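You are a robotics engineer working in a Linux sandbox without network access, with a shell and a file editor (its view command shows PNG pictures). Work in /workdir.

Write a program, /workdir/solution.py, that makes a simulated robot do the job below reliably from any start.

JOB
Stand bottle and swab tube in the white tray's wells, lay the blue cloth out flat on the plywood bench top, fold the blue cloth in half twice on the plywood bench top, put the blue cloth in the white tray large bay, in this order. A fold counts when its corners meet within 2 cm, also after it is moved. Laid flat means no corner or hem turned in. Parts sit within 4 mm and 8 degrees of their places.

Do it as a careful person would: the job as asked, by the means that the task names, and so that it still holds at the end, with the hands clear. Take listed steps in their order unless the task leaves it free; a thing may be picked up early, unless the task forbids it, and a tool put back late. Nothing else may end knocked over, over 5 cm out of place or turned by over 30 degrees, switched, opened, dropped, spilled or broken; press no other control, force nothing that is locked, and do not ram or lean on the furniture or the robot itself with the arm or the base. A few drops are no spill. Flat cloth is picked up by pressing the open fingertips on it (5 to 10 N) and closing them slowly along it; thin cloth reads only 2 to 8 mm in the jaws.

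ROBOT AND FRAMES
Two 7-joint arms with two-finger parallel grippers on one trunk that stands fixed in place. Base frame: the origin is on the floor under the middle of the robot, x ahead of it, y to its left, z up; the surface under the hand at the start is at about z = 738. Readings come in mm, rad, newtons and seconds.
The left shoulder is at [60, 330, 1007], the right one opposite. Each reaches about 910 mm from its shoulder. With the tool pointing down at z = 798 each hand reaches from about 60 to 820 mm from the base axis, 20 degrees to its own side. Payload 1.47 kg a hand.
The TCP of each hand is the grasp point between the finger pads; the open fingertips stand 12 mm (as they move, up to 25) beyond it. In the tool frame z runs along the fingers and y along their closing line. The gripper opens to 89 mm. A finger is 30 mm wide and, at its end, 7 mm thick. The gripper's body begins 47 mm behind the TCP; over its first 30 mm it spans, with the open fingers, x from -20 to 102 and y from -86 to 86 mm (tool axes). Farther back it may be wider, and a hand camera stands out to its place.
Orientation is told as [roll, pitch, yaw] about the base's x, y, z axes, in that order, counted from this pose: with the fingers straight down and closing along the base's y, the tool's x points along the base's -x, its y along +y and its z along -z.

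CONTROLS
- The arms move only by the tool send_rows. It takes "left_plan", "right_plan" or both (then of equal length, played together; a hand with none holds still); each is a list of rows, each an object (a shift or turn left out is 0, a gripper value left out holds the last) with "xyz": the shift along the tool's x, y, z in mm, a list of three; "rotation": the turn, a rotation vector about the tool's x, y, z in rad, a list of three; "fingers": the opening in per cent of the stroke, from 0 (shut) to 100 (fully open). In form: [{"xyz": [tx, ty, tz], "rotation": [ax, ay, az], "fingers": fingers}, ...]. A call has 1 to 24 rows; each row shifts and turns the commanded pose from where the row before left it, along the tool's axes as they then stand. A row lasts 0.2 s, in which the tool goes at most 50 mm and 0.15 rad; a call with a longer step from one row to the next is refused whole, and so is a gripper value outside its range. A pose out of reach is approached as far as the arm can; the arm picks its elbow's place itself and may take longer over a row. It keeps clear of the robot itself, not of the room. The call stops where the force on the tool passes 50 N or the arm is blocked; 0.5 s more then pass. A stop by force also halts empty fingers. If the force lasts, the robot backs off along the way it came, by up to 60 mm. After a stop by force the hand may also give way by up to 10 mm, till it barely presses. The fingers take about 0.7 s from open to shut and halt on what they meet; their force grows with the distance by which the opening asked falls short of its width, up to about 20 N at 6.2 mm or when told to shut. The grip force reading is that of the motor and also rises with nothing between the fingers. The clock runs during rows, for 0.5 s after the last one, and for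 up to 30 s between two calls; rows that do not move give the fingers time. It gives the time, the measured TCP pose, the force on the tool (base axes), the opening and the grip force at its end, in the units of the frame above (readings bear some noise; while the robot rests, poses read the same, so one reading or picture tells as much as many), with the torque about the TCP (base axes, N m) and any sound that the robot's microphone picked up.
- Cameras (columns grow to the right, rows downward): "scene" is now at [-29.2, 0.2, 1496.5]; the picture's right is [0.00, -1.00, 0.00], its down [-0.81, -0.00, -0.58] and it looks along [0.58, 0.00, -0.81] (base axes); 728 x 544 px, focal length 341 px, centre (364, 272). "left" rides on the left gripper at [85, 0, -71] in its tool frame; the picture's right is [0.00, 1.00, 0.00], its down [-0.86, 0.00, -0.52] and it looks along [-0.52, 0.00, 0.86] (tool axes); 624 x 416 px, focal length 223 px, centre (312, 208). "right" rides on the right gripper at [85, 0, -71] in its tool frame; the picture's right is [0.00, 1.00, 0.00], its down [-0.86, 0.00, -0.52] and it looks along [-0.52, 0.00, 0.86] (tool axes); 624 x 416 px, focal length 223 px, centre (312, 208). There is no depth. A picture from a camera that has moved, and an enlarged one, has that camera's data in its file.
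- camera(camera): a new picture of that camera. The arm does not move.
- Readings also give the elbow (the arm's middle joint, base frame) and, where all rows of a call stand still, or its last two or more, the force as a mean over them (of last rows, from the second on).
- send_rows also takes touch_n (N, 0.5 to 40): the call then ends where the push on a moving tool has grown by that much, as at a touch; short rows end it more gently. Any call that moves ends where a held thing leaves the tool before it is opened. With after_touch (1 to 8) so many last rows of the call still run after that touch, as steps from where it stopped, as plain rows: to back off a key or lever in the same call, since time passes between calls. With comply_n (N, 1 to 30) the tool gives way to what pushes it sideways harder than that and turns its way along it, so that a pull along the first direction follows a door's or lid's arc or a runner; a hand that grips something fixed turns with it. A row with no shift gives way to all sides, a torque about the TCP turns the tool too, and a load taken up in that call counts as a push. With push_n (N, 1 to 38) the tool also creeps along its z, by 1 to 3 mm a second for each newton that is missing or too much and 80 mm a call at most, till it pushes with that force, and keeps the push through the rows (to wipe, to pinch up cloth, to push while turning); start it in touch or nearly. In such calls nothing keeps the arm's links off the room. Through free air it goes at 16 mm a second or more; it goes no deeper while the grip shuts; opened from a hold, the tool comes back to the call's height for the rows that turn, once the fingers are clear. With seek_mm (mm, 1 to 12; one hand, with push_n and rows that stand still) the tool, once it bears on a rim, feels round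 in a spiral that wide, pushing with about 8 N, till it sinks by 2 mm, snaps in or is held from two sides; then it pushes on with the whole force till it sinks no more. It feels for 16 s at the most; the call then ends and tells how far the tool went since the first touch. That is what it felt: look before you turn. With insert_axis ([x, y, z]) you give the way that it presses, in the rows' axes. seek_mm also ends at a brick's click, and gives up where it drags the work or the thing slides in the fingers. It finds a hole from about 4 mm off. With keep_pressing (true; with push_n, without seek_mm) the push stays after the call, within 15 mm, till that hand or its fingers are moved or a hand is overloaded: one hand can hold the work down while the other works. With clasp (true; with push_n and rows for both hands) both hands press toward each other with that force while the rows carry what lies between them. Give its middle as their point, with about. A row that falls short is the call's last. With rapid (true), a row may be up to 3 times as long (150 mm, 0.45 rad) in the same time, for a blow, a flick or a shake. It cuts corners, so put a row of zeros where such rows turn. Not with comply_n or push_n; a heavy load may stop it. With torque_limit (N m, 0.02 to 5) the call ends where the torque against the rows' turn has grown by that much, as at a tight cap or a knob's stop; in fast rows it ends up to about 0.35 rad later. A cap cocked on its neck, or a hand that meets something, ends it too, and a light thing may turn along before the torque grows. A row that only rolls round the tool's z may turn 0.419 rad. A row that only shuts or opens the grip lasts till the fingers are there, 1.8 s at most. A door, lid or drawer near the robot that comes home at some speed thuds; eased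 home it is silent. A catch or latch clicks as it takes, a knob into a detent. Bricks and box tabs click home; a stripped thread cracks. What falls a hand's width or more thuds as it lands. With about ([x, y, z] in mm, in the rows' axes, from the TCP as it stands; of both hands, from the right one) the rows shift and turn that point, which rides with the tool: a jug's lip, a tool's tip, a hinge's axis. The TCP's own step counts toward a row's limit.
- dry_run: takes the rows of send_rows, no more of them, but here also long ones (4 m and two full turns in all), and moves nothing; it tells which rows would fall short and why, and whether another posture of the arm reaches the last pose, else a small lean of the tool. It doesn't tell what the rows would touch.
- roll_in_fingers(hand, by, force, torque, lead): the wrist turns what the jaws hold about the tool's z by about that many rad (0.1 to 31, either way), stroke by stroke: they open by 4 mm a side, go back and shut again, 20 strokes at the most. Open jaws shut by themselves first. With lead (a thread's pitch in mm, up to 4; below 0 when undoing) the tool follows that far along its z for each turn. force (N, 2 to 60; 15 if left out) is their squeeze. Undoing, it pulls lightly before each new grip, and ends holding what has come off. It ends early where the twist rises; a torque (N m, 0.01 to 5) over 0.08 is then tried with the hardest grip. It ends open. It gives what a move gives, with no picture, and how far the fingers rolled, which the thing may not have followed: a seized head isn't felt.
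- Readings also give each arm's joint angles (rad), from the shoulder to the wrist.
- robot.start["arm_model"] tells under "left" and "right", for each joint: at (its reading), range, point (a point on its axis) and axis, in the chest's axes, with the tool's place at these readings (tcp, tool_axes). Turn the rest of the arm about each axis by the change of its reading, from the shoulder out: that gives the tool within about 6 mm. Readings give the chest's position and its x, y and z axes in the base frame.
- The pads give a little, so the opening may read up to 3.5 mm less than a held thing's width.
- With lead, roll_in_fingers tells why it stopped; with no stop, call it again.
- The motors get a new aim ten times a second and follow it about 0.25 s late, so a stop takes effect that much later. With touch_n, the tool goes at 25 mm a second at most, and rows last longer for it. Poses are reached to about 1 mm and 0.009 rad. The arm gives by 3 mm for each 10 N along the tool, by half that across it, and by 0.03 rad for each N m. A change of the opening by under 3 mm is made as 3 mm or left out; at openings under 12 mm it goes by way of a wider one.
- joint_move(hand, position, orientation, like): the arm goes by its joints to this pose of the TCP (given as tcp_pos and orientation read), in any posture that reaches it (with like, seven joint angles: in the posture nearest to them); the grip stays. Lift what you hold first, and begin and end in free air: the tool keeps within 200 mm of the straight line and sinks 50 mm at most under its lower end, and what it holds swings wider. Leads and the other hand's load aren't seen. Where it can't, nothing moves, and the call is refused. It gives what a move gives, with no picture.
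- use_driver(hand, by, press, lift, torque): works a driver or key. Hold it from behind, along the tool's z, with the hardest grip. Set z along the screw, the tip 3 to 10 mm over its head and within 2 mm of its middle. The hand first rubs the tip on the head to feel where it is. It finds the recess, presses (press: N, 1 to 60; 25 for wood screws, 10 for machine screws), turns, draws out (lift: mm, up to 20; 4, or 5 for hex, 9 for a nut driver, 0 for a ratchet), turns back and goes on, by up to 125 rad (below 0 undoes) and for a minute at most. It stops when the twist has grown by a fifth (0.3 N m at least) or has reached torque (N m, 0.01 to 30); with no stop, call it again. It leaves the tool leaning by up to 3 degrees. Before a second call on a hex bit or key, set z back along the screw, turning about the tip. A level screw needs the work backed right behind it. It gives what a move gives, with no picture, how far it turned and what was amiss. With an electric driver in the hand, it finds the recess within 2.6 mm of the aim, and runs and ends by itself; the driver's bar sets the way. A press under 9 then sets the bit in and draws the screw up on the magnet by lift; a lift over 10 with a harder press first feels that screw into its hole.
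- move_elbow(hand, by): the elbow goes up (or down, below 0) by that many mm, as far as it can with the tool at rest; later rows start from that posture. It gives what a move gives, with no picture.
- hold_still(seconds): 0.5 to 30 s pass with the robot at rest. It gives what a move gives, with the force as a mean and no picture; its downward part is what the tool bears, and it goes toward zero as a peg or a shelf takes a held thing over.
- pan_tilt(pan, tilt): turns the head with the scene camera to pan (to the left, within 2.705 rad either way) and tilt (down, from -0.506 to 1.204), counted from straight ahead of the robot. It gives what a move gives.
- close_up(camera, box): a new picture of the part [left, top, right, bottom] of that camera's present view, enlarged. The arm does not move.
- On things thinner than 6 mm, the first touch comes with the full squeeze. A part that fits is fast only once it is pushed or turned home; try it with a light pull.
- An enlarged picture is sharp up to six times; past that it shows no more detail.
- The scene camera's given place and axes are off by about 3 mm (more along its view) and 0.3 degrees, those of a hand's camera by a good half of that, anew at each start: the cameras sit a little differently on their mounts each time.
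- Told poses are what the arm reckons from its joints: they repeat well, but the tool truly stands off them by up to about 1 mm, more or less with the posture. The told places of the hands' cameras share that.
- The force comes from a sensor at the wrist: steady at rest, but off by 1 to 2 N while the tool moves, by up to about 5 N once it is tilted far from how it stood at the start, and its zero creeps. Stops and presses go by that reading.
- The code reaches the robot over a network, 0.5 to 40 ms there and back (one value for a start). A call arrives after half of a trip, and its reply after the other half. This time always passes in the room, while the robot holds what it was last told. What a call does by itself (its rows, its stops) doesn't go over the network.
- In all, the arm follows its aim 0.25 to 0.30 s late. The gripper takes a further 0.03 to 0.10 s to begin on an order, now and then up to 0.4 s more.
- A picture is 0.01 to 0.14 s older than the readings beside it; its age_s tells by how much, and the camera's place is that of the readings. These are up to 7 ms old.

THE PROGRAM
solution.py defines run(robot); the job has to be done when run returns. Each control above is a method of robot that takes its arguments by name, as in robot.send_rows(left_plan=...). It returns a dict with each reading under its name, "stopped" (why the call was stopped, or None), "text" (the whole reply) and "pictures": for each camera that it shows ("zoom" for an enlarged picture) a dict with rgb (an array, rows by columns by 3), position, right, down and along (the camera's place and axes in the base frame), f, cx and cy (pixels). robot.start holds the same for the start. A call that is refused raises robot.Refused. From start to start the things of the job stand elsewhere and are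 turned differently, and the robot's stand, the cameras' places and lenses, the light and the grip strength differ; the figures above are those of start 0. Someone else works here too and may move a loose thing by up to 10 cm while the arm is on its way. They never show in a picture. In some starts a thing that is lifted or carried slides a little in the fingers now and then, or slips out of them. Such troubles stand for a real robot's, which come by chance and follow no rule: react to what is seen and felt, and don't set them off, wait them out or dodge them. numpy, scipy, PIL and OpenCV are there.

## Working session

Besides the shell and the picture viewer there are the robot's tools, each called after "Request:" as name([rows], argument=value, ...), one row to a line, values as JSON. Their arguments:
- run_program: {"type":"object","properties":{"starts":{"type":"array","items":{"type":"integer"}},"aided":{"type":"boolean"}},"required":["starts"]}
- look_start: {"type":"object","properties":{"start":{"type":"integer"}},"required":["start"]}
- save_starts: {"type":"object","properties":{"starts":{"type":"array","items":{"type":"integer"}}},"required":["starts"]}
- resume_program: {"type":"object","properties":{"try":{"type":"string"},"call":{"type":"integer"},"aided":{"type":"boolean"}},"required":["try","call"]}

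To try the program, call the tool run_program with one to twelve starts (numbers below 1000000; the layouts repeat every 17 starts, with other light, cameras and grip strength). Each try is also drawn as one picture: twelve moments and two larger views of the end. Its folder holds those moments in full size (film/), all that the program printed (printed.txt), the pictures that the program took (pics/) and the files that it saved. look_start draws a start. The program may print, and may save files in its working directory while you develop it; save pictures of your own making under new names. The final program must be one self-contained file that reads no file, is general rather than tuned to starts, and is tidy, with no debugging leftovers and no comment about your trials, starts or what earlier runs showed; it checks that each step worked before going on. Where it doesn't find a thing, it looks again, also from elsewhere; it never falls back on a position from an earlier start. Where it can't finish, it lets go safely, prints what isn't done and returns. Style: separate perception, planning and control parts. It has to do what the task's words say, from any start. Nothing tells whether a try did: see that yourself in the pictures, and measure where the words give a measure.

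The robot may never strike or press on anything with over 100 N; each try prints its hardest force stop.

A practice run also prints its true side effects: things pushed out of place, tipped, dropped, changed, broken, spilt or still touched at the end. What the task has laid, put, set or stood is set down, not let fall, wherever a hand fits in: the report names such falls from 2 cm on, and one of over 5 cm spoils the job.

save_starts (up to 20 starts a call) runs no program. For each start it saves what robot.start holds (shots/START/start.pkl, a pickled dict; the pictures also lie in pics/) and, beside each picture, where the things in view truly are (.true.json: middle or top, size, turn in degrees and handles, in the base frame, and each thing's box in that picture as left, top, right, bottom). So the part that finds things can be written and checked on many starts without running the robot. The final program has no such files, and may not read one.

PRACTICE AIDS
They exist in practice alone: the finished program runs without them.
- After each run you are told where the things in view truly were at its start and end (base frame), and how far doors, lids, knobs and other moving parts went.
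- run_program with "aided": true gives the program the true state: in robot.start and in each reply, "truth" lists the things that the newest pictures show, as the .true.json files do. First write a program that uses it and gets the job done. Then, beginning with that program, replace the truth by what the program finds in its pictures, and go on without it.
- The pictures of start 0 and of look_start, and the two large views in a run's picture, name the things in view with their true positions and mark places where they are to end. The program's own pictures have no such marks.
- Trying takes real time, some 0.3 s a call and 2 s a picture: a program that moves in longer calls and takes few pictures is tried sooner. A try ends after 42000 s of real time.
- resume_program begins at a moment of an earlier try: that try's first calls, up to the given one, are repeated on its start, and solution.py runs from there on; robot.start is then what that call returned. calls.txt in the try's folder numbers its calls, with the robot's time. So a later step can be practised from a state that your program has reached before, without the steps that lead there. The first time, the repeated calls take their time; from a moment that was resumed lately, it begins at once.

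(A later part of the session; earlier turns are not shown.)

```bash
cd /workdir && ls src dev && wc -l src/*.py && cat dev/mk.sh && cat dev/par.py && cat dev/x5.py
```

```text
dev:
acts.py
base.py
base2.py
blunt.py
cc.py
crop.py
curl.py
data.py
e1.py
e10.py
e11.py
e2.py
e3.py
e4.py
e5.py
e6.py
e7.py
e8.py
e9.py
ed.py
f1.py
f2.py
f3.py
folds.py
gap.py
gap2.py
gath.py
kin.py
lib.py
mk.sh
mkset.py
model0.py
mont.py
opts.py
opts2.py
opts3.py
outl.py
p2.py
p3.py
par.py
pk.py
rg.py
seq.py
traymove.py
view.py
x1.py
x10.py
x11.py
x12.py
x13.py
x14.py
x15.py
x16.py
x17.py
x18.py
x19.py
x2.py
x20.py
x21.py
x22.py
x23.py
x24.py
x25.py
x26.py
x27.py
x3.py
x4.py
x5.py
x6.py
x7.py
x8.py
x9.py
zs.py

src:
a_geometry.py
b_perception.py
c_see_cloth.py
d_arm.py
e_plan_items.py
f_plan_cloth.py
g_control.py
h_job_items.py
i_job_cloth.py
j_run.py
z_dev.py
   113 src/a_geometry.py
   423 src/b_perception.py
   224 src/c_see_cloth.py
   101 src/d_arm.py
    81 src/e_plan_items.py
   319 src/f_plan_cloth.py
   179 src/g_control.py
   283 src/h_job_items.py
   418 src/i_job_cloth.py
    30 src/j_run.py
   138 src/z_dev.py
  2309 total
cd /workdir; cat src/[a-y]_*.py dev/model0.py src/z_dev.py dev/par.py dev/$1.py > solution.py; python -m py_compile solution.py; date
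FOLDING_ATTEMPTS = 2
SPREADING_MOVES = 14
def trace_fold2(spy, place):
    def own(): return np.array(spy.thing('cloth')['own_corners'])
    def reach(tag, hands):
        if not hands.lay.radius or not spy.thing('cloth'): return
        spy.tag = '_t'; place.eyes.look(min(SIDE, key=lambda h: place.body.pose(h).p[0])); spy.tag = ''
        d = (own() - hands.start) @ hands.lead; top = spy.layer > 0.5
        log('reach', tag, 'top', np.sort(d[top]).round(), 'bottom', np.sort(d[~top]).round(), [place.body.opening(h) for h in SIDE])
    hook(ClothHands, 'take_hold', lambda h, *a: reach('before', h)); hook(ClothHands, 'pinch', None, lambda r, h, *a: reach('pinch', h))
    hook(ClothHands, 'unpinch', None, lambda r, h: reach('unpinch', h))
    hook(ClothHands, 'grasp_ridge', lambda h, k: reach('ridge', h), lambda r, h, k: reach('grasped', h))
    hook(ClothHands, 'take_both_layers', None, lambda r, h: print('O', *[place.body.opening(k) for k in h.shares], end=' '))
def trace_stow(spy, place):
    def show(tag):
        spy.tag = '_w'; place.eyes.look('left'); spy.tag = ''; lead = left_of(place.bench.ahead)
        q = np.array(spy.thing('cloth')['own_corners'])[np.argsort(spy.layer)]; q = q - q[0]
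        log('stowing', tag, *['(%.0f %.0f %.0f)' % (-v @ lead, v @ left_of(lead), v[2]) for v in q[1:]])
    hook(ClothHands, 'pinch', None, lambda r, h, p, f, pinned=False: pinned and spy.thing('cloth') and show('pinched'))
    hook(ClothHands, 'let_go', lambda h, o: o < 30 and spy.thing('cloth') and show('in'))
plain_run = run
def run(robot):
    global Workplace
    spy, place = start_dev(robot)
    trace_fold2(spy, place); trace_stow(spy, place); Workplace = lambda robot: place
    try: plain_run(spy)
    except Exception: print(traceback.format_exc()[-500:])
```

```bash
cd /workdir && cat src/i_job_cloth.py src/j_run.py src/z_dev.py
```

```text
LIGHT_PRESS, PLAIN_PRESS = 4.0, 7.0
RIDGE_DRAW, RIDGE_LIFT, RIDGE_OPENING = 48.0, 8.0, 54.0
SLOW_PINCH = 4.0
# What the jaws read at least on a pinch of one layer of cloth, of a spine, of two layers, and on a wad.
ONE_LAYER, SPINE, TWO_LAYERS, WAD = 1.3, 1.8, 2.65, 6.5
MOST_LOPSIDED = 12.0
SPREADING_MOVES, FOLDING_ATTEMPTS = 20, 5


class ClothHands:
    """Pinches the cloth off the bench, lets it hang and lays it down again, with one hand or both."""

    def __init__(self, place, carry):
        self.body, self.eyes = place.body, place.eyes
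        self.shares, self.lay = carry
        self.opening = max(share.pinch.opening for share in self.shares.values())
        self.start, self.lead, self.span = held_edge(list(self.shares.values()))

    def only(self, hands):
        """The same work, done by these hands alone."""
        part = copy.copy(self)
        part.shares = {hand: self.shares[hand] for hand in hands}
        return part

    def paths(self, course):
        return {hand: [holding_pose(self.body.arms[hand], share, self.span, *step) for step in course]
                for hand, share in self.shares.items()}

    def holds(self):
        return all(self.body.opening(hand) > ONE_LAYER for hand in self.shares)

    def approach(self):
        body = self.body
        onward = self.paths(course_of(self.start, self.lead, self.lay))
        paths = {hand: approach_poses(body.arms[hand], share, self.span) for hand, share in self.shares.items()}
        for hand, share in self.shares.items():
            body.prepare(hand, paths[hand] + [pinch_pose(body.arms[hand], share, self.span)] + onward[hand])
        return body.follow(paths, opening=self.opening, settle=1) is None

    def shift(self, shifts):
        """Moves the pinches of these hands."""
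        self.shares = {hand: share._replace(pinch=share.pinch._replace(point=share.pinch.point + shifts.get(hand, 0)))
                       for hand, share in self.shares.items()}
        self.start, self.lead, self.span = held_edge(list(self.shares.values()))

    def aim_at_cloth(self, cloth):
        """Corrects the pinches by the hand cameras; tells whether the cloth still lies there."""
        shifts = {hand: cloth_shift(self.eyes.look(hand, share.pinch.point + CIRCLE * 90), cloth, share.pinch.point)
                  for hand, share in self.shares.items()}
        if any(shift is None for shift in shifts.values()) and has_moved(self.eyes.look('scene'), cloth):
            note('The cloth has moved.')
            return False
        self.shift({hand: shift for hand, shift in shifts.items() if shift is not None})
        return True

    def aim_at_sheet(self, sheet):
        """Corrects the pinches by the sheet's sides as the hand cameras see them; tells whether they do."""
        shifts = {}
        for hand, share in self.shares.items():
            point, front = share.pinch.point, sheet.side_toward(share.pinch.lead)
            seen = refine_sheet(self.eyes.look(hand), sheet, (front, (front + 2) % 4))
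            if seen is None:
                note('The cloth has moved.')
                return False
            depths = np.sum((sheet.middles - point) * sheet.outward, axis=1)
            weights = np.roll(depths, 2) / (depths + np.roll(depths, 2))
            shifts[hand] = weights * np.sum((seen.middles - sheet.middles) * sheet.outward, axis=1) @ sheet.outward
        self.shift(shifts)
        return True

    def bear_down(self, force):
        self.body.send({hand: [{}, {}] for hand in self.shares}, push_n=force)

    def press(self, force):
        body = self.body
        poses = {hand: pinch_pose(body.arms[hand], share, self.span) for hand, share in self.shares.items()}
        body.follow({hand: [shifted(pose, UP * 30)] for hand, pose in poses.items()}, step=30, opening=self.opening)
        body.follow({hand: [pose] for hand, pose in poses.items()}, step=5, touch_n=force)
        self.bear_down(force)

    def slide_fingers(self, start, end, pace, force, pinned=False):
        """Changes the opening with the fingertips pressed on the cloth; if `pinned`, the trailing one stays put."""
        count, plans = max(1, int(abs(end - start) / pace)), {}
        for hand, share in self.shares.items():
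            shift = self.body.pose(hand).R.T @ share.pinch.lead * pinned * (end - start) / count / 2
            plans[hand] = [{}, {}] + [{'xyz': shift.tolist(), 'fingers': 100 * opening / STROKE}
                                      for opening in np.linspace(start, end, count + 1)[1:]]
        self.body.send(plans, push_n=force)

    def pinch(self, pace, force, pinned=False):
        """Presses the open fingertips on the cloth and closes them along it."""
        self.press(force)
        self.slide_fingers(self.opening, 12, pace, force, pinned)
        self.body.send({hand: [{'xyz': [0, 0, -0.25 * force]}, {'xyz': [0, 0, -0.01]}, {'fingers': 0}] for hand in self.shares})

    def grasp_ridge(self, hand):
        """Shuts a hand on a standing ridge, as high up as it gets both layers; lower down it would drag the top one."""
        body = self.body
        pose = pinch_pose(body.arms[hand], self.shares[hand], self.span)
        body.move(hand, shifted(pose, UP * 42), opening=RIDGE_OPENING)
        for height in (17, 13, 9, 5):
            body.grip([hand], RIDGE_OPENING)
            body.move(hand, shifted(pose, UP * height), step=15, settle=1)
            body.grip([hand], 0)
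            if TWO_LAYERS < body.opening(hand) < WAD:
                return True
        return False

    def unpinch(self):
        """Undoes a pinch: the opening fingertips smooth the gathered cloth out again."""
        self.slide_fingers(4, self.opening + 4, 6, PLAIN_PRESS)
        self.body.lift_off(self.shares, 40)

    def take_hold(self, thinnest, tries, height, pinned=False):
        """Pinches the flat cloth and lifts it a little; a hand that then holds too little or a wad pinches again."""
        def amiss():
            return [hand for hand in self.shares if not thinnest < self.body.opening(hand) < WAD]

        hands = self
        for tries_left in reversed(range(tries)):
            hands.pinch(SLOW_PINCH, PLAIN_PRESS, pinned)
            if not amiss():
                self.rise(height)
                if not amiss():
                    return True
                self.lower(height)
            hands = self.only(amiss())
            (hands if tries_left else self).unpinch()
        return False

    def take_both_layers(self):
        """Takes hold of a doubled cloth.

        At the open edge a pinch gets the top layer alone. So the other hand first draws the spine
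        away, which makes both layers buckle up there in a ridge.
        """
        at_spine, at_edge = sorted(self.shares, key=lambda hand: self.shares[hand].side)
        spine, shift = self.only([at_spine]), -left_of(self.lead) * RIDGE_DRAW
        self.rise(-40)
        if not spine.take_hold(SPINE, 3, RIDGE_LIFT):
            return False
        self.body.follow({hand: [shifted(self.body.pose(hand), shift)] for hand in self.shares}, step=10, settle=1)
        self.shift(dict.fromkeys(self.shares, shift))
        self.shift({at_edge: self.lead * np.clip(self.lopsidedness(at_edge) / 2, -15, 15)})
        if self.grasp_ridge(at_edge):
            return True
        self.body.grip(self.shares, 30)
        self.rise(60)
        return False

    def lopsidedness(self, hand):
        pinch = self.shares[hand].pinch
        return lopsidedness(self.eyes.look(hand), pinch.point, pinch.lead, self.start)

    def holds_evenly(self):
        """Whether as much cloth lies before the lifted line as behind it."""
        self.rise(25)
        return all(abs(self.lopsidedness(hand)) < MOST_LOPSIDED for hand in self.shares)

    def rise(self, height):
        self.body.follow({hand: [shifted(self.body.pose(hand), UP * height)] for hand in self.shares}, step=20, settle=1)

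    def lower(self, depth):
        """Sets the hands back on the bench."""
        self.body.follow({hand: [shifted(self.body.pose(hand), -UP * (depth - 4))] for hand in self.shares}, step=5, touch_n=4)

    def carry(self, course, step):
        """Goes through a course to its end, also if the cloth slips or an arm falls short on the way."""
        paths = self.paths(course)
        for _ in range(6):
            self.body.follow(paths, step=step)
            points = np.mean([[pose.p for pose in poses] for poses in paths.values()], axis=0)
            gaps = np.linalg.norm(points - np.mean([self.body.pose(hand).p for hand in paths], axis=0), axis=1)
            if gaps[-1] < 8:
                return
            paths = {hand: poses[min(int(np.argmin(gaps)) + 1, len(poses) - 1):] for hand, poses in paths.items()}

    def lift(self):
        self.carry(lifting_course(self.start, self.lead, self.lay), 35)

    def lift_straight(self):
        course = lifting_course(self.start, self.lead, self.lay)
        self.span *= 1.012
        self.carry([(at_height(self.start, course[-1][0][2]), self.lead)], 20)
        self.carry(course[2:], 20)

    def stretch(self):
        """Draws the hands apart until the held edge is taut."""
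        if len(self.shares) == 2 and self.holds():
            self.span = 1.12 * CLOTH_SIDE
            self.body.follow(self.paths(lifting_course(self.start, self.lead, self.lay)[-1:]), step=4, touch_n=2.2)
            tips = [pose.p + pose.R[:, 2] * fingertip(0) for pose in map(self.body.pose, self.shares)]
            self.span = apart(*tips) - 5

    def lay_down(self):
        course = laying_course(self.lay)
        if self.holds():
            self.carry(course[:1], 30)
        self.carry(course[1:] if self.holds() else course[2:], 25)
        self.let_go(60)

    def let_go(self, opening):
        """Opens the fingers while they move on, so that the pinched fold falls forward."""
        end, ahead, *slant = laying_course(self.lay)[-1]
        steps = (0.17, 0), (0.33, 0), (0.47, 0), (0.5, 42), (0.5, 90)
        paths = self.paths([(end + ahead * opening * along + UP * up, ahead, *slant) for along, up in steps])
        clear = {hand: [shifted(pose, UP * abs(pose.R[2, 1]) * opening * along) for pose, (along, _) in zip(poses, steps)]
                 for hand, poses in paths.items()}
        self.body.follow(clear if slant else paths, opening=[opening * share for share in (0.45, 0.85, 1, 1, 1)], step=26)

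    def draw(self):
        """Presses the shut fingertips on the cloth and draws it along the bench."""
        body, shift = self.body, at_height(self.lay.end - self.start, 0)
        self.press(LIGHT_PRESS)
        body.follow({hand: [shifted(body.pose(hand), shift)] for hand in self.shares}, step=10, push_n=LIGHT_PRESS)
        body.lift_off(self.shares, 60)

    def stroke(self, height):
        """Skims outward just over the cloth, which pushes a curled corner open, and presses that down."""
        body, way = self.body, self.lead * (STROKE_FROM - STROKE_TO)
        body.lift_off(self.shares, height)
        body.follow({hand: [shifted(body.pose(hand), way), shifted(body.pose(hand), way + UP * (1 - height))]
                     for hand in self.shares}, step=8)
        self.bear_down(LIGHT_PRESS)

    def lead_in(self):
        """Draws the folded cloth by its raised spine over the tray's rim and lets go of it inside."""
        start, lay, high = at_height(self.body.pose(*self.shares).p, self.body.table), self.lay, UP * (TRAY_HEIGHT + 26)
        self.carry([(start + self.lead * 10 + UP * 25, self.lead), (start + self.lead * 50 + high, self.lead)]
                   + [(lay.end - lay.direction * before + high, lay.direction) for before in (90, 25)] + laying_course(lay)[-1:], 15)
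        self.let_go(28)


class ClothTask:
    """Lays the cloth out flat, folds it twice and puts it into the tray's large bay."""

    def __init__(self, place):
        self.place, self.body, self.eyes = place, place.body, place.eyes
        self.chance = np.random.default_rng(0)
        self.stowing_depths = itertools.cycle((30, 36, 42))
        self.cloth = self.room = None
        self.checked_corners, self.vain_pairs = [], 0

    def locate(self):
        """Brings the knowledge of the cloth and of the room round it up to date."""
        place, height = self.place, self.body.table + 2
        for _ in range(3):
            cloth = find_cloth(place.overview(), height, place.on_bench) or find_cloth(self.eyes.look('scene'), height, place.on_bench)
            if cloth is not None:
                self.cloth = find_cloth(self.eyes.look('scene', cloth.middle + CIRCLE * 300), height, place.on_bench) or cloth
                self.room = Room(self.body.arms, place.bench, place.tray)
                return
        raise Failure('the cloth is not in sight')

    def hands_for(self, pinches, lays):
        carry = plan_carry(self.body.arms, pinches, lays) if all(map(self.room.is_clear, pinches)) else None
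        return carry and ClothHands(self.place, carry)

    def shake_out(self, laid, blunt, setbacks):
        """Hangs the cloth from the best hold within reach and lays it down drawn out; the lay's direction, if that came about."""
        options = spreading_options(self.cloth, laid, blunt, 44 + 8 * (setbacks % 2))
        if self.cloth.share < 0.6 and setbacks and self.vain_pairs >= 2:
            options = [option for option in options if len(option[1]) == 1]
        for _, pinches in sorted(options, key=lambda option: -option[0] * self.chance.lognormal(0, 0.2 * min(setbacks, 5))):
            hands = self.hands_for(pinches, self.room.spreading_lays(pinches))
            if hands:
                break
        else:
            raise Failure('the cloth lies out of reach')
        self.vain_pairs = (len(pinches) - 1) * (self.vain_pairs + 1 if setbacks else 1)
        if not (hands.approach() and hands.aim_at_cloth(self.cloth)):
            return None
        hands.pinch(STROKE, LIGHT_PRESS if setbacks % 2 else PLAIN_PRESS)
        if not hands.holds():
            hands.unpinch()
            return None
        hands.lift()
        hands.stretch()
        hands.lay_down()
        return hands.lay.direction

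    def draw(self, shift):
        """Draws the cloth along the bench by the side that faces this way."""
        pinches = drawing_pinches(self.cloth, self.cloth.sheet.side_toward(shift))
        end = (pinches[0].point + pinches[1].point) / 2 + shift
        hands = self.hands_for(pinches, [(0, Lay(end, pinches[0].lead, 0))])
        if hands and hands.approach() and hands.aim_at_cloth(self.cloth):
            hands.draw()
        self.locate()

    def smooth_corners(self, first, pull, height):
        """Strokes two opposite corners open, each while the other hand holds the cloth, and draws them `pull` apart.

        Returns each corner with how blunt it then is, or nothing if the strokes did not come about.
        """
        sheet = self.cloth.sheet
        pair = {index: ClothHands(self.place, carry) for index, carry in plan_strokes(self.body.arms, sheet, first).items()}
< truncated lines 300-333 >
...8 and (laid is not None or not self.room.holds(sheet.corners)):
                back = np.zeros(3) if laid is None else sheet.outward[sheet.side_toward(-laid)] * DRAW_LENGTH
                self.draw(back + self.room.way_in(sheet.corners + back, EDGE_MARGIN + 8))
            for _ in range(2):
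                if self.lies_open():
                    seen = self.checked_corners = self.smooth(5.5 if blunt else 7)
                    blunt = [corner for corner, value in seen if value > 8.5 + smoothings ** 2 / 2]
                    if len(seen) == 4 and not blunt and self.lies_open() and is_flat(self.cloth, smoothings):
                        return
                    smoothings += 1
            setbacks, best = (0, self.cloth.share) if self.cloth.share > best + 0.04 or blunt else (setbacks + 1, best)
            laid = self.shake_out(laid, blunt, setbacks)
            self.locate()
        raise Failure('the cloth could not be laid flat')

    def hands_over(self, pinches, lay):
        """Hands that stand ready over these pinches on the flat cloth, or None."""
        hands = self.hands_for(pinches, [(0, lay)])
        return hands if hands and hands.approach() and hands.aim_at_sheet(self.cloth.sheet) else None

    def fold_across(self):
        """Lifts the flat cloth by a middle line and lays it down doubled, with the spine away from the robot."""
        lay = self.room.lay_over_edge(CLOTH_SIDE / 2 - 22, CLOTH_SIDE, 80)
        options = [midline_pinches(self.cloth.sheet, lead, 44, (22, 22))
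                   for lead in folding_leads(self.place.bench.ahead, self.checked_corners)]
        hands = self.hands_over(next((pinches for pinches in options if self.hands_for(pinches, [(0, lay)])), options[0]), lay)
        if not (hands and hands.take_hold(ONE_LAYER, 3, 20)):
            return
        if hands.holds_evenly():
            hands.lift_straight()
            hands.lay_down()
        else:
            hands.lower(43)
            hands.unpinch()

    def fold_again(self):
        """Does the same with the doubled cloth; the new spine comes to face the tray."""
        left = left_of(self.place.bench.ahead)
        hands = self.hands_over(midline_pinches(self.cloth.sheet, left, 48, (22, 20)), self.room.lay_toward_tray(CLOTH_SIDE / 2 - 26))
        if hands and hands.take_both_layers():
            hands.lift_straight()
            hands.lay_down()

    def stow(self):
        """Takes the folded cloth by the spine that faces the tray and leads it into the large bay."""
        carry = plan_stowing(self.cloth.sheet, self.place.tray, next(self.stowing_depths))
        hands = ClothHands(self.place, carry)
        if (self.room.is_clear(carry.shares['left'].pinch) and hands.approach() and hands.aim_at_sheet(self.cloth.sheet)
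                and hands.take_hold(TWO_LAYERS, 1, 20, True)):
            hands.lead_in()

    def fold_and_stow(self, slack):
        """Takes the flat cloth on, step by step, for as long as it keeps its shape; tells whether it ends in the bay."""
        side = self.cloth.sheet.lengths.mean()
        flat, strip = (side, side, 7), (side, side / 2, slack + 4)
        packet, stowed = (side / 2, side / 2, slack), (side / 2 + 4, side / 2 + 4, slack + 2)
        for step, before, after in ((self.fold_across, flat, strip), (self.fold_again, strip, packet)):
            for _ in range(3):
                step()
                self.locate()
                if not is_rectangle(self.cloth, *before):
                    break
            if not is_rectangle(self.cloth, *after):
                return False
        for _ in range(5):
            self.stow()
            self.locate()
            if not is_rectangle(self.cloth, *stowed):
                return False
            if lies_in_bay(self.cloth, self.place.tray):
                return True
        return False

    def spines(self):
        """The way that the spines of a cloth face that has been folded once or twice; its own corners lie opposite."""
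        ahead, share = self.place.bench.ahead, self.cloth.share
        return None if share > 0.7 else ahead if share > 0.36 else level(ahead + left_of(ahead))

    def run(self):
        self.locate()
        for attempt in range(FOLDING_ATTEMPTS):
            self.spread(self.spines() if attempt else None)
            if self.fold_and_stow(9.5 + 1.5 * attempt):
                return True
            note('The cloth has to be laid out again.')
        return False


def let_go_safely(body):
    """Sets down whatever a hand still holds and takes both hands out of the way."""
    for hand in SIDE:
        if body.grasp_force(hand) > 5 and body.opening(hand) > ONE_LAYER:
            body.touch_down(hand, body.pose(hand).p[2] - body.table - fingertip(0))
            body.grip([hand], min(body.opening(hand) + 25, STROKE))
    body.park(*SIDE)


def run(robot):
    place = Workplace(robot)
    items = [ItemTask(place, kind) for kind in (BOTTLE, TUBE)]
    steps = [(f'stand the {item.kind.name} in its well', item) for item in items]
    steps.append(('lay the cloth out flat, fold it twice and put it in the large bay', ClothTask(place)))
    undone = list(steps)
    try:
        place.survey()
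        while undone and undone[0][1].run():
            undone.pop(0)
        if not undone:
            undone = [(words, item) for words, item in steps[:2] if not item.is_seated(item.locate()[1])]
    except (Failure, robot.Refused) as reason:
        note(f'Stopped: {reason}.')
    try:
        let_go_safely(place.body)
    except robot.Refused as reason:
        note(f'The hands could not be cleared: {reason}.')
    note('Not done: ' + '; '.join(words for words, _ in undone) + '.' if undone else 'Done.')

# ---------------- dev harness
import pickle, time, traceback
np.set_printoptions(precision=1, suppress=True, linewidth=170)
class Spy:
    """Wraps the robot: saves pictures with the truth and logs calls."""
    def __init__(s, robot):
        s.r = robot; s.Refused = robot.Refused; s.k = 0; s.t0 = time.time(); s.truth = robot.start.get('truth'); s.calls = 0
        s.start = dict(robot.start); s.verbose = True; s.tag = ''
        if 'left_tcp_pos' not in s.start: s.start.update(robot.hold_still(seconds=0.5))
        if len(s.start.get('pictures') or {}) < 3: s.start['pictures'] = {c: robot.camera(camera=c)['pictures'][c] for c in ('scene', 'left', 'right')}
        s.start.setdefault('arm_model', MODEL0); s.start.setdefault('chest position', [0, 0, 1006.8])
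        s.last = s.start; s.log = open('log.txt', 'w')
    def thing(s, key):
        for t in s.truth or []:
            if key in t['name']: return t
    def say(s, *a):
        print('[%.0f]' % s.last.get('time', 0), *a, end=' '); print('   >>', *a, file=s.log, flush=True)
    def __getattr__(s, name):
        f = getattr(s.r, name)
        def call(**kw):
            t = time.time(); r = f(**kw); s.calls += 1
            if name in ('camera', 'close_up'):
                cam = kw['camera']; pic = r['pictures'][cam if name == 'camera' else 'zoom']; s.k += 1
                d = dict(pic); d['rgb'] = cv2.imencode('.png', pic['rgb'][:, :, ::-1])[1]
                d['truth'] = s.truth = r.get('truth'); d['state'] = {k: v for k, v in s.last.items() if k not in ('pictures', 'text', 'truth', 'arm_model')}
                d['table'] = getattr(getattr(s, 'body', None), 'table', None)
                pickle.dump(d, open('snap%03d_%s%s.pkl' % (s.k, cam, s.tag), 'wb'))
                print(s.calls, name, cam, 'snap', s.k, 'wall %.1f' % (time.time() - t), file=s.log, flush=True)
            elif 'left_tcp_pos' in r:
                s.last = r
                hands = [h for h in SIDE if h + '_plan' in kw or kw.get('hand') == h]
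                print(s.calls, name, 't=%.1f wall %.1f' % (r['time'], time.time() - t), {k: (len(v) if k.endswith('plan') else v) for k, v in kw.items() if k not in ('like', 'orientation', 'position')}, (r['stopped'] or '')[:120], file=s.log)
                for h in hands: print('      ', h, r[h + '_tcp_pos'], 'F', r[h + '_wrist_force'], 'o', r[h + '_opening'], r[h + '_grasp_force'], 'q', np.round(r[h + '_joint angles'], 1).tolist(), file=s.log)
                for l in r['text'].split('\n'):
                    if any(w in l for w in ('short', 'sound', 'thud', 'left the', 'slid', 'slip')) and 'none' not in l.lower(): print('       !', l[:260], file=s.log)
                s.log.flush()
            return r
        return call


def hook(owner, name, before=None, after=None):
    f = owner[name] if isinstance(owner, dict) else getattr(owner, name)
    def g(*a, **k):
        if before: before(*a, **k)
        r = f(*a, **k)
        if after: after(r, *a, **k)
        return r
    owner.__setitem__(name, g) if isinstance(owner, dict) else setattr(owner, name, g)


def start_dev(robot):
    global note, log, gaps, SPY
    import sys
    spy = SPY = Spy(robot); G = globals()
    def note(*a): spy.say(*[{'The cloth has to be laid out again.': 'AGAIN', 'The cloth has moved.': 'MOVED', 'The bottle slipped.': 'Bslip', 'The swab tube slipped.': 'Tslip'}.get(w, w) for w in a])
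    def log(*a): print('   >>', *a, file=spy.log, flush=True)
    def say(*a): print(*a, end=' '); log('say', *a)
    def own(): return np.array(spy.thing('cloth')['own_corners'])
    def record(hands):
        name = sys._getframe(2).f_code.co_name; pts = [sh.pinch.point for sh in hands.shares.values()]; t = spy.thing('cloth')
        name = {'shake_out': ('single', 'pair')[len(pts) - 1], 'hands_over': 'fold%d' % (1 + bool(hands.lay.radius)), '<genexpr>': 'stroke'}.get(name, name)
        near = ['%d:%.0f' % (np.argmin(d), d.min()) for d in [np.linalg.norm((own() - p)[:, :2], axis=1) for p in pts]] if t else ''
        log('#%d' % spy.k, t and t['lies_open'], name, ''.join(h[0] for h in hands.shares), *near, 'lead %.0f dir %.0f' % (np.degrees(bearing(hands.lead)), np.degrees(bearing(hands.lay.direction))))
        if name == 'fold1' and abs(bearing(hands.lead)) > 0.8: name += 'LR'[int(bearing(hands.lead) < 0)]
        if name != 'stroke': print({'single': 's', 'pair': 'p', 'draw': 'D'}.get(name, name), end=' ')
        pickle.dump({'name': name, 'score': 0, 'pinches': [tuple(sh.pinch)[:2] for sh in hands.shares.values()], 'lay': tuple(hands.lay)}, open('act%03d.pkl' % spy.k, 'wb'))
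    hook(ClothHands, 'approach', record)
    def state(r, task):
        t = spy.thing('cloth'); c = task.cloth
        log('state A %.2f' % c.share, c.sheet.lengths, np.array(misfit(c)), t and t['own_corners']); log('diag', c.sheet.diagonals, 'at', np.array(task.place.bench.coordinates(c.middle)), 'room %.0f' % task.room.width)
        print('%.0f' % (100 * (t['lies_open'] if t else c.share)), end=' ')
    hook(ClothTask, 'locate', None, state)
    hook(ClothTask, 'hands_for', None, lambda r, task, pinches, *a: r or log('cannot', [p.point for p in pinches]))
    hook(ItemTask, 'uncover', None, lambda r, *a: r and say('unc'))
    hook(Body, 'go_by_joints', None, lambda r, b, hand, pose, q: r or (say('REFUSED'), log(hand, b.joints(hand), q, b.pose(hand).p, pose.p)))
    hook(ItemTask, 'lay_handier', lambda *a: say('handier'))
    hook(G, 'bluntness', None, lambda r, *a: say('b%.0f' % r if r is not None else 'b?'))
    hook(G, 'lopsidedness', None, lambda r, *a: say('e%.0f' % r))
    hook(G, 'cloth_shift', None, lambda r, *a: log('shift', r))
    hook(G, 'plan_strokes', None, lambda r, *a: r or say('nostroke'))
    hook(ClothHands, 'unpinch', lambda h: say('un(%s)' % ' '.join('%s%.1f' % (k[0], h.body.opening(k)) for k in h.shares)))
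    spy.layer = np.arange(4) * 0.01
    def held(r, hands, *a):
        if r: say('o', *[hands.body.opening(h) for h in hands.shares])
    hook(ClothHands, 'take_hold', None, held)
    def aimed(hands):
        if not hands.lay.radius: spy.layer = np.arange(4) * 0.01
        if spy.thing('cloth'):
            spy.layer = np.where((own() - hands.start) @ hands.lead < 0, round(spy.layer.max()) + 1 + spy.layer, round(spy.layer.max()) - spy.layer); log('layers', spy.layer)
    hook(ClothHands, 'lift_straight', aimed)
    def gaps(n, lead=None):
        if not spy.thing('cloth'): return
        o = own(); pairs = sorted(itertools.combinations(range(4), 2), key=lambda p: apart(o[p[0]], o[p[1]]))
        if n == 0:
            say('z%.0f' % (o[:, 2].max() - spy.body.table), 'diag %.0f %.0f' % (norm(o[0] - o[2]), norm(o[1] - o[3])))
        elif n == 1:
            d = [o[max(p, key=lambda i: spy.layer[i])] - o[min(p, key=lambda i: spy.layer[i])] for p in pairs[:2]]
            say('G1', *['(%.0f %.0f)' % (-v @ lead, v @ left_of(lead)) for v in d])
        else:
            say('G%d=%.0f' % (n, max(norm(o[i] - o[j]) for i, j in pairs))); q = o[np.argsort(spy.layer)]; q = q - q[0]
            log('offsets', *['(%.0f %.0f %.0f)' % (-v @ lead, v @ left_of(lead), v[2]) for v in q[1:]])
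    spy.pending = 0
    hook(ClothTask, 'fold_across', lambda t: gaps(0))
    hook(ClothHands, 'lift_straight', lambda h: setattr(spy, 'pending', 1 + bool(h.lay.radius)))
    hook(ClothHands, 'lead_in', lambda h: setattr(spy, 'pending', 3))
    hook(ClothHands, 'draw', lambda h: h.span < 150 and setattr(spy, 'pending', 2))
    def after(r, t):
        ahead = t.place.bench.ahead
        if spy.pending > 1:
            c = t.cloth.sheet.corners; spy.tag = '_c'; t.eyes.look('scene', c[np.argmin(c @ (ahead + left_of(ahead)))] + CIRCLE * 50); spy.tag = ''
        if spy.pending: gaps(spy.pending, ahead if spy.pending == 1 else left_of(ahead))
        if spy.pending == 3:
            tr = t.place.tray; o = t.cloth.outline - tr.bay(); a, l = o @ tr.ahead, o @ left_of(tr.ahead)
            log('inbay %.0f %.0f %.0f %.0f' % (a.min(), a.max(), l.min(), l.max()), tr.scale)
        spy.pending = 0
    hook(ClothTask, 'locate', None, after)
    place = Workplace(spy); spy.body = place.body
    return spy, place

LAYOUTS = [[565.0, -233.0], [597.0, -334.0], [579.0, -156.0], [484.0, -222.0], [552.0, -158.0], [567.0, -228.0], [656.0, -151.0], [622.0, -159.0], [583.0, -224.0], [539.0, -197.0], [591.0, -226.0], [588.0, -188.0], [579.0, -142.0], [639.0, -135.0], [559.0, -216.0], [518.0, -154.0], [558.0, -215.0]]
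def layout_of(robot):
    c = [t for t in robot.start["truth"] if "cloth" in t["name"]][0]["centre"][:2]
    return int(np.argmin(np.linalg.norm(np.array(LAYOUTS) - c, axis=1)))


def resume_dev(robot):
    spy, place = start_dev(robot)
    place.eyes.look('scene'); place.body.table = spy.thing('bench')['top'][2]
    place.overview(); place.find_bench()
    return spy, place


def peek(place, hand, point, sides, height=45, half=45):
    for a in sides:
        pose = Pose(point - heading(a) * 35 + UP * (height + 25), tool_axes(-UP, heading(a)))
        place.body.prepare(hand, [pose]); place.body.move(hand, shifted(pose, UP * 60), pose, opening=80, settle=1)
        place.eyes.look(hand, point + CIRCLE * half + UP * 10)
```

```bash
cd /workdir && cat src/f_plan_cloth.py
```

```text
# Where to pinch the cloth, which way is to lead there when it is laid down again, how wide the
# fingers open and how far they point back. They close along the lead; shut ones only press on the cloth.
Pinch = namedtuple('Pinch', 'point lead opening slant', defaults=(0.0,))
# How the cloth is laid: where the fingertips end, the way that they go, the length that hangs from them
# and, if it is drawn in over the bench's front edge, how far before the end it hangs there. With a
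# radius, the cloth goes on from that end in a quarter circle to the left.
Lay = namedtuple('Lay', 'end direction length edge radius', defaults=(0.0, 0.0))
# A hand's part in a carry: its pinch, its side of the lead (1 left, -1 right) and its camera's (1 out, -1 in).
Share = namedtuple('Share', 'pinch side camera')
Carry = namedtuple('Carry', 'shares lay')

DRAW_LENGTH = 70.0
STROKE_FROM, STROKE_TO = 72.0, 18.0
EDGE_MARGIN, FALL_MARGIN, TRAY_MARGIN = 25.0, 95.0, 65.0
# In a bend the cloth trails this far behind the fingertips, which keep this height and then run out straight.
# At the open edge the fingers point back, since layers that kink sharply round them shift against each other.
BEND_TRAIL, BEND_HEIGHT, BEND_RUN_OUT, BEND_SLANT = 90.0, 35.0, 100.0, 0.5
STAND_FRONT = 170.0
CLOSE_SPAN = 260.0


def reaching(arm, tip, R, axis=None):
    """The pose with the shut fingertips at `tip`, leaning (about `axis`) as far as the arm's reach demands."""
    lean = np.cross(level(tip - arm.shoulder), UP)
    if axis is not None:
        lean = axis * np.sign(axis @ lean)

    def cost(angle):
        wrist = tip - (WRIST_LENGTH + fingertip(0)) * (turn(lean * angle) @ R[:, 2]) - arm.shoulder
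        return max(0, norm(wrist) - 680) + max(0, wrist[2] - 350) + 40 * angle

    R = turn(lean * min(np.arange(0, 0.85 if axis is None else 0.5, 0.08), key=cost)) @ R
    return Pose(tip - R[:, 2] * fingertip(0), R)


def pinching_axes(share, lead, span, slant):
    """The tool's axes for a pinch; hands that work close together lean apart."""
    outward = left_of(lead) * share.side
    tilt = max(0.0, (178 - span) / 220) if span else 0.0
    return turn(left_of(lead) * slant) @ tool_axes(-UP * np.cos(tilt) - outward * np.sin(tilt), outward * share.camera)


def pinch_pose(arm, share, span):
    """The fingers on the cloth."""
    point, lead, opening, slant = share.pinch
    R = pinching_axes(share, lead, span, slant)
    R = reaching(arm, point, R, R[:, 1] if opening else None).R
    return Pose(at_height(point - R[:, 2] * fingertip(opening), point[2] + finger_depth(R, opening)), R)


def holding_pose(arm, share, span, middle, lead, left_slant=0.0):
    """A hand's pose when the held edge has this middle and faces `lead`; near the trunk the fingers point back."""
    back = turn(left_of(AHEAD) * np.clip((310 - middle[0]) / 300, 0, 0.45))
    R = back @ pinching_axes(share, lead, span, left_slant * (share.side > 0))
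    return reaching(arm, middle + left_of(lead) * share.side * span / 2, R, left_of(lead) if 0 < span < CLOSE_SPAN else None)


def held_edge(shares):
    """The middle, lead and span of what these hands pinch."""
    first, last = shares[0], shares[-1]
    if len(shares) == 1:
        return first.pinch.point, first.pinch.lead, 0.0
    along = first.pinch.point - last.pinch.point
    return last.pinch.point + along / 2, -left_of(level(along)) * first.side, norm(along)


def approach_poses(arm, share, span):
    """From high up and off to the side down to where the hand camera checks the pinch."""
    pose = pinch_pose(arm, share, span)
    aside = left_of(share.pinch.lead) * share.side * (max(0, 330 - span) / 2 if span else 0)
    return [arm.staging(shifted(pose, aside), share.pinch.point[2] + TRAVEL_HEIGHT), shifted(pose, UP * 85)]


def laying_course(lay):
    """The held edge is drawn well ahead as it sinks, so that the cloth lies down taut.

    A cloth that comes in over the bench's edge cannot tuck its corners under as it lands.
    """
    length, edge = lay.length, lay.edge
    if edge:
        steps = [(edge, length + 25), (edge, 0.45 * length), (0.37 * length, 0.4 * length)]
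    else:
        steps = [(1.22 * length, 0.85 * length + 62), (0.86 * length, 0.92 * length), (0.37 * length, 0.5 * length)]
    steps += [(22, 10 + 0.16 * length), (0, 15)]
    course = [(lay.end - lay.direction * before + UP * height, lay.direction) for before, height in steps]
    if not lay.radius:
        return course
    pivot = lay.end + left_of(lay.direction) * lay.radius
    leads = [heading(bearing(lay.direction) + angle) for angle in np.linspace(0, np.pi / 2, 5)]
    bend = [(pivot - left_of(lead) * lay.radius + lead * BEND_TRAIL + UP * BEND_HEIGHT, lead) for lead in leads]
    end = at_height(bend[-1][0], lay.end[2] + 15) + leads[-1] * BEND_RUN_OUT, leads[-1]
    return course[:1] + [(*step, BEND_SLANT) for step in (course[1], *bend, end)]


def lifting_course(start, lead, lay):
    """The middle and lead of the held edge, from the bench up to where the cloth hangs over its new place."""
    swing = wrap(bearing(lay.direction) - bearing(lead))
    shift, height = lay.end - lay.direction * min(lay.edge or 1.22 * lay.length, 170) - start, 0.92 * lay.length + 55
    return [(start + shift * way + UP * height * rise, heading(bearing(lead) + swing * turned))
            for way, rise, turned in ((0, 0.15, 0), (0.4, 0.65, 0), (0.7, 1, 0.25), (0.9, 1, 0.5), (1, 1, 0.75), (1, 1, 1))]


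def course_of(start, lead, lay):
    """The whole way of the held edge; where nothing hangs, the cloth is only drawn along the bench."""
    return lifting_course(start, lead, lay) + laying_course(lay) if lay.length else [(lay.end, lead)]


def arm_points(arm, q):
    """Points along the forearm and the hand's body."""
    tool, joints, _ = arm.forward(q)
    return np.vstack([np.linspace(joints[3], joints[4], 6), np.linspace(joints[4], tool.p - 120 * tool.R[:, 2], 3)])


def rate_carry(arms, shares, lay, known):
    """The best camera sides for these shares, and how hard the carry then is on the arms."""
    start, lead, span = held_edge(list(shares.values()))
    course = course_of(start, lead, lay)
    chosen, paths, total = {}, [], 0.0
    for hand, share in shares.items():
        arm, options = arms[hand], []
        for camera in (share.camera,) if 0 < span < CLOSE_SPAN else (-1, 1):
            option = share._replace(camera=camera)
            poses = approach_poses(arm, option, span) + [pinch_pose(arm, option, span)]
            key = hand, share.side, camera
            if key not in known:
                tracks = [arm.track(q, poses) for q in arm.postures(poses[0])]
                known[key] = sorted(((strain, postures[-1]) for postures, strain in tracks), key=lambda t: t[0])[:2]
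            tilt = 2 * abs(poses[-1].R[2, 0])
            for first, q in known[key]:
                if first < 10:
                    postures, strain = arm.track(q, [holding_pose(arm, option, span, *step) for step in course])
                    options.append((max(first, strain) + tilt, option, [q] + postures))
        if not options:
            return np.inf, None
        strain, chosen[hand], postures = min(options, key=lambda option: option[0])
        paths.append([arm_points(arm, q) for q in postures])
        total += strain
    if len(paths) == 2:
        gap = min(np.linalg.norm(a[:, None] - b, axis=2).min() for a, b in zip(*paths))
        total += max(0, 145 - gap) / 5
    return total, Carry(chosen, lay)


def plan_carry(arms, pinches, lays):
    """Which hands take these pinches, and which of the (cost, lay) pairs they lay the cloth to; None if none can."""
    if len(pinches) == 1:
        casts = [{hand: Share(pinches[0], 1, 1)} for hand in SIDE]
    else:
        side = np.sign((pinches[0].point - pinches[1].point) @ left_of(pinches[0].lead + pinches[1].lead))
        casts = [{first: Share(pinches[0], side, -side), second: Share(pinches[1], -side, side)}
                 for first, second in itertools.permutations(SIDE)]
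    lead = held_edge(list(casts[0].values()))[1]
    lays = [(cost + 0.4 * abs(wrap(bearing(lay.direction) - bearing(lead))), lay) for cost, lay in lays]
    best, least, known = None, 9.0, {}
    for cost, lay in sorted(lays, key=lambda option: option[0]):
        for shares in casts:
            if cost + 0.5 < least:
                strain, carry = rate_carry(arms, shares, lay, known)
                if cost + strain < least:
                    best, least = carry, cost + strain
    return best


class Room:
    """The free plywood to the right of the tray."""

    def __init__(self, arms, bench, tray):
        self.bench, self.tray = bench, tray
        self.width = bench.coordinates(tray.outline())[1].min() - TRAY_MARGIN
        self.handy = at_height((arms['left'].shoulder + arms['right'].shoulder) / 2 + AHEAD * 400, bench.corner[2])

    def way_in(self, points, margin=EDGE_MARGIN):
        """The shortest shift that brings these points on to the free plywood, this far from its front edge."""
        ahead, left = self.bench.coordinates(points)
        sideways = min(max(0, EDGE_MARGIN - left.min()), self.width - left.max())
        return self.bench.place(max(0, margin - ahead.min()), sideways) - self.bench.corner

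    def holds(self, points):
        """Whether these points lie on the plywood and clear of the tray."""
        return norm(self.way_in(points)) < EDGE_MARGIN

    def lay(self, direction, length, width):
        """A lay as handy as the room allows, well back from the front edge."""
        end = self.handy + direction * length / 2
        covered = [end + direction * along + left_of(direction) * side * width / 2
                   for along in (25, -length - 10) for side in (1, -1)]
        return Lay(end + self.way_in(covered, FALL_MARGIN), direction, length)

    def lay_from_edge(self, ahead, left, length):
        """A lay that ends at this place and begins in the gap between the robot's stand and the bench."""
        gap = self.bench.place(0, left)[0] - STAND_FRONT
        return Lay(self.bench.place(ahead, left), self.bench.ahead, length, ahead + min(gap / 2, 45))

    def lay_over_edge(self, length, width, margin):
        """A lay from the front edge inward that leaves the cloth `margin` behind that edge."""
        left = np.clip(self.bench.coordinates(self.handy)[1], width / 2 + EDGE_MARGIN, self.width - width / 2)
        return self.lay_from_edge(margin + length, left, length)

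    def lay_toward_tray(self, length):
        """A lay over the front edge that bends round, so that the held edge ends facing the large bay."""
        radius = 100
        left = np.clip(self.bench.coordinates(self.handy)[1] - 100, 115, self.width - radius - BEND_TRAIL - BEND_RUN_OUT - 60)
        return self.lay_from_edge(self.bench.coordinates(self.tray.bay())[0] - radius, left, length)._replace(radius=radius)

    def spreading_lays(self, pinches):
        """Lays for a cloth that hangs from these pinches, each with a cost for being awkward."""
        ahead, left, length = self.bench.ahead, left_of(self.bench.ahead), CLOTH_SIDE - 38
        if len(pinches) == 1:
            return [(0, self.lay(way * left, 400, 200)) for way in (1, -1)]
        return ([(0, self.lay_over_edge(length, CLOTH_SIDE, DRAW_LENGTH + 35))]
                + [(3, self.lay(direction, length, CLOTH_SIDE)) for direction in (-ahead, left, -left)])

    def is_clear(self, pinch):
        """Whether the fingers stay off the tray's walls: beside the tray or well within its large bay."""
        tray = self.tray
        tips = [pinch.point + way * pinch.lead * (pinch.opening / 2 + 8) for way in (1, -1)]
        return (all(tray.distance(tip) > 24 for tip in tips)
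                or all(tray.distance(tip) < -20 and (tip - tray.bay()) @ tray.ahead < 60 for tip in tips))


def trust(cloth, corner, laid, blunt):
    """How well a corner of the outline serves as a hold; the trailing ones have hung free, so they are likely the cloth's own.

    A blunt corner may be turned in and has to hang free. If it has, it is curled and a pinch bends it back.
    """
    trailing = laid is not None and corner.point @ laid < (cloth.outline @ laid).min() + 20
    if any(apart(corner.point, point) < 70 for point in blunt):
        return 3.0 if trailing else 0.02
    return float(1 / (1 + np.exp(4.5 - corner.boldness - 1.6 * cloth.share - 1.2 * trailing)))


def corner_pinch(corner, lead, opening):
    """A pinch just inside a corner."""
    depth = (opening / 2 - 1) / np.sin(np.clip(corner.angle, 1.2, 1.8) / 2)
    return Pinch(corner.point + level(corner.edges[0] + corner.edges[1]) * depth, lead, opening)


def edge_lead(corner, edge, lead):
    """The outward direction of one of a corner's edges, kept near to the common lead of both hands."""
    outward = left_of(corner.edges[edge]) * (-1, 1)[edge]
    return heading(bearing(lead) + np.clip(wrap(bearing(outward) - bearing(lead)), -0.6, 0.6))


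def spreading_options(cloth, laid, blunt, opening):
    """Ways to take hold of a cloth that is not yet flat, each with its promise.

    Best are both corners of a side that was not held last; then a corner and its hem, one corner, and last the middle.
    """
    options = []
    for a, b in itertools.permutations(cloth.corners, 2):
        along, span = level(b.point - a.point), apart(a.point, b.point)
        lead = -left_of(along)
        if 170 < span < 1.06 * CLOTH_SIDE and (cloth.middle - a.point) @ lead < 0:
            neighbours = 1 / (1 + (((cloth.outline - a.point) @ lead).max() / 80) ** 4)
            facing = 0.7 + 0.3 * min(a.edges[0] @ along, -b.edges[1] @ along)
            whole = min(span / CLOTH_SIDE, 1) ** (2 * cloth.share) * (min(*a.runs, *b.runs, 80) / 40) ** 0.4
            fresh = 0.35 if laid is not None and lead @ laid > 0.7 else 1
            options.append((trust(cloth, a, laid, blunt) * trust(cloth, b, laid, blunt) * neighbours * facing * whole * fresh,
                            [corner_pinch(corner, edge_lead(corner, edge, lead), opening) for edge, corner in enumerate((a, b))]))
    for corner in cloth.corners:
        for way, run in zip((1, -1), corner.runs):
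            middle, along = fit_line(cloth.stretch(corner.index, way * (run - 34), way * (run - 6)))
            lead = -left_of(along) * way
            if 165 < run < 1.06 * CLOTH_SIDE:
                options.append((trust(cloth, corner, laid, blunt) * 0.3 * run / CLOTH_SIDE,
                                [corner_pinch(corner, lead, opening), Pinch(middle - lead * opening / 2, lead, opening)]))
        options.append((0.1 * trust(cloth, corner, laid, blunt),
                        [corner_pinch(corner, -level(corner.edges[0] + corner.edges[1]), opening + 10)]))
    options.append((1e-6, [Pinch(cloth.middle, AHEAD, opening)]))
    return [option for option in options if len(option[1]) == 1 or cloth.share > 0.3]


def drawing_pinches(cloth, side):
    """Where shut fingertips press on one side of the cloth to draw it along."""
    sheet = cloth.sheet
    outward, along = sheet.outward[side], sheet.lines[side][1]
    return [Pinch(cloth.nearest(sheet.middles[side] + along * way * 0.36 * sheet.lengths[side]) - outward * 16, outward, 0)
            for way in (1, -1)]


def plan_strokes(arms, sheet, first):
    """For each hand, a stroke of the shut fingertips out toward one of two opposite corners, if both are within reach."""
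    strokes = {}
    for hand, index in zip(('right', 'left'), sorted((first, first + 2), key=lambda i: sheet.corners[i][1])):
        corner, outward = sheet.corners[index], level(sheet.corners[index] - sheet.middle)
        share = Share(Pinch(corner - outward * STROKE_FROM, outward, 0), 1, 1)
        strain, strokes[index] = rate_carry(arms, {hand: share}, Lay(corner, outward, 0), {})
        if strain > 9:
            return {}
    return strokes


def folding_leads(ahead, corners):
    """Leads for the first fold, best first. The right one of the trailing corners ends on top and should not be curled."""
    def cost(lead):
        _, blunt = min(corners, key=lambda corner: corner[0] @ (lead + left_of(lead)))
        return max(blunt, 4) - 2 * (lead @ ahead)

    return sorted((ahead, left_of(ahead), -left_of(ahead)), key=cost)


def midline_pinches(sheet, lead, opening, insets):
    """Pinches just behind the line that halves the sheet, near its left and right end as seen along `lead`."""
    pinches, left = [], sheet.side_toward(left_of(lead))
    for side, inset in zip((left, (left + 2) % 4), insets):
        inward = level(sheet.middles[side - 2] - sheet.middles[side])
        ahead = left_of(inward) * np.sign(left_of(inward) @ lead)
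        pinches.append(Pinch(sheet.middles[side] + inward * inset - ahead * 1.5, ahead, opening))
    return pinches


def plan_stowing(sheet, tray, depth):
    """The left hand takes the spine that faces the tray, with one finger `depth` inside it, and lays it in the bay."""
    left, opening = left_of(tray.ahead), depth + 12
    side = sheet.side_toward(left)
    pinch = Pinch(sheet.middles[side] - sheet.outward[side] * (depth - opening / 2), sheet.outward[side], opening)
    return Carry({'left': Share(pinch, 1, 1)}, Lay(tray.bay() + left * 62 + UP * TRAY_FLOOR, left, CLOTH_SIDE / 2 - 30))
```

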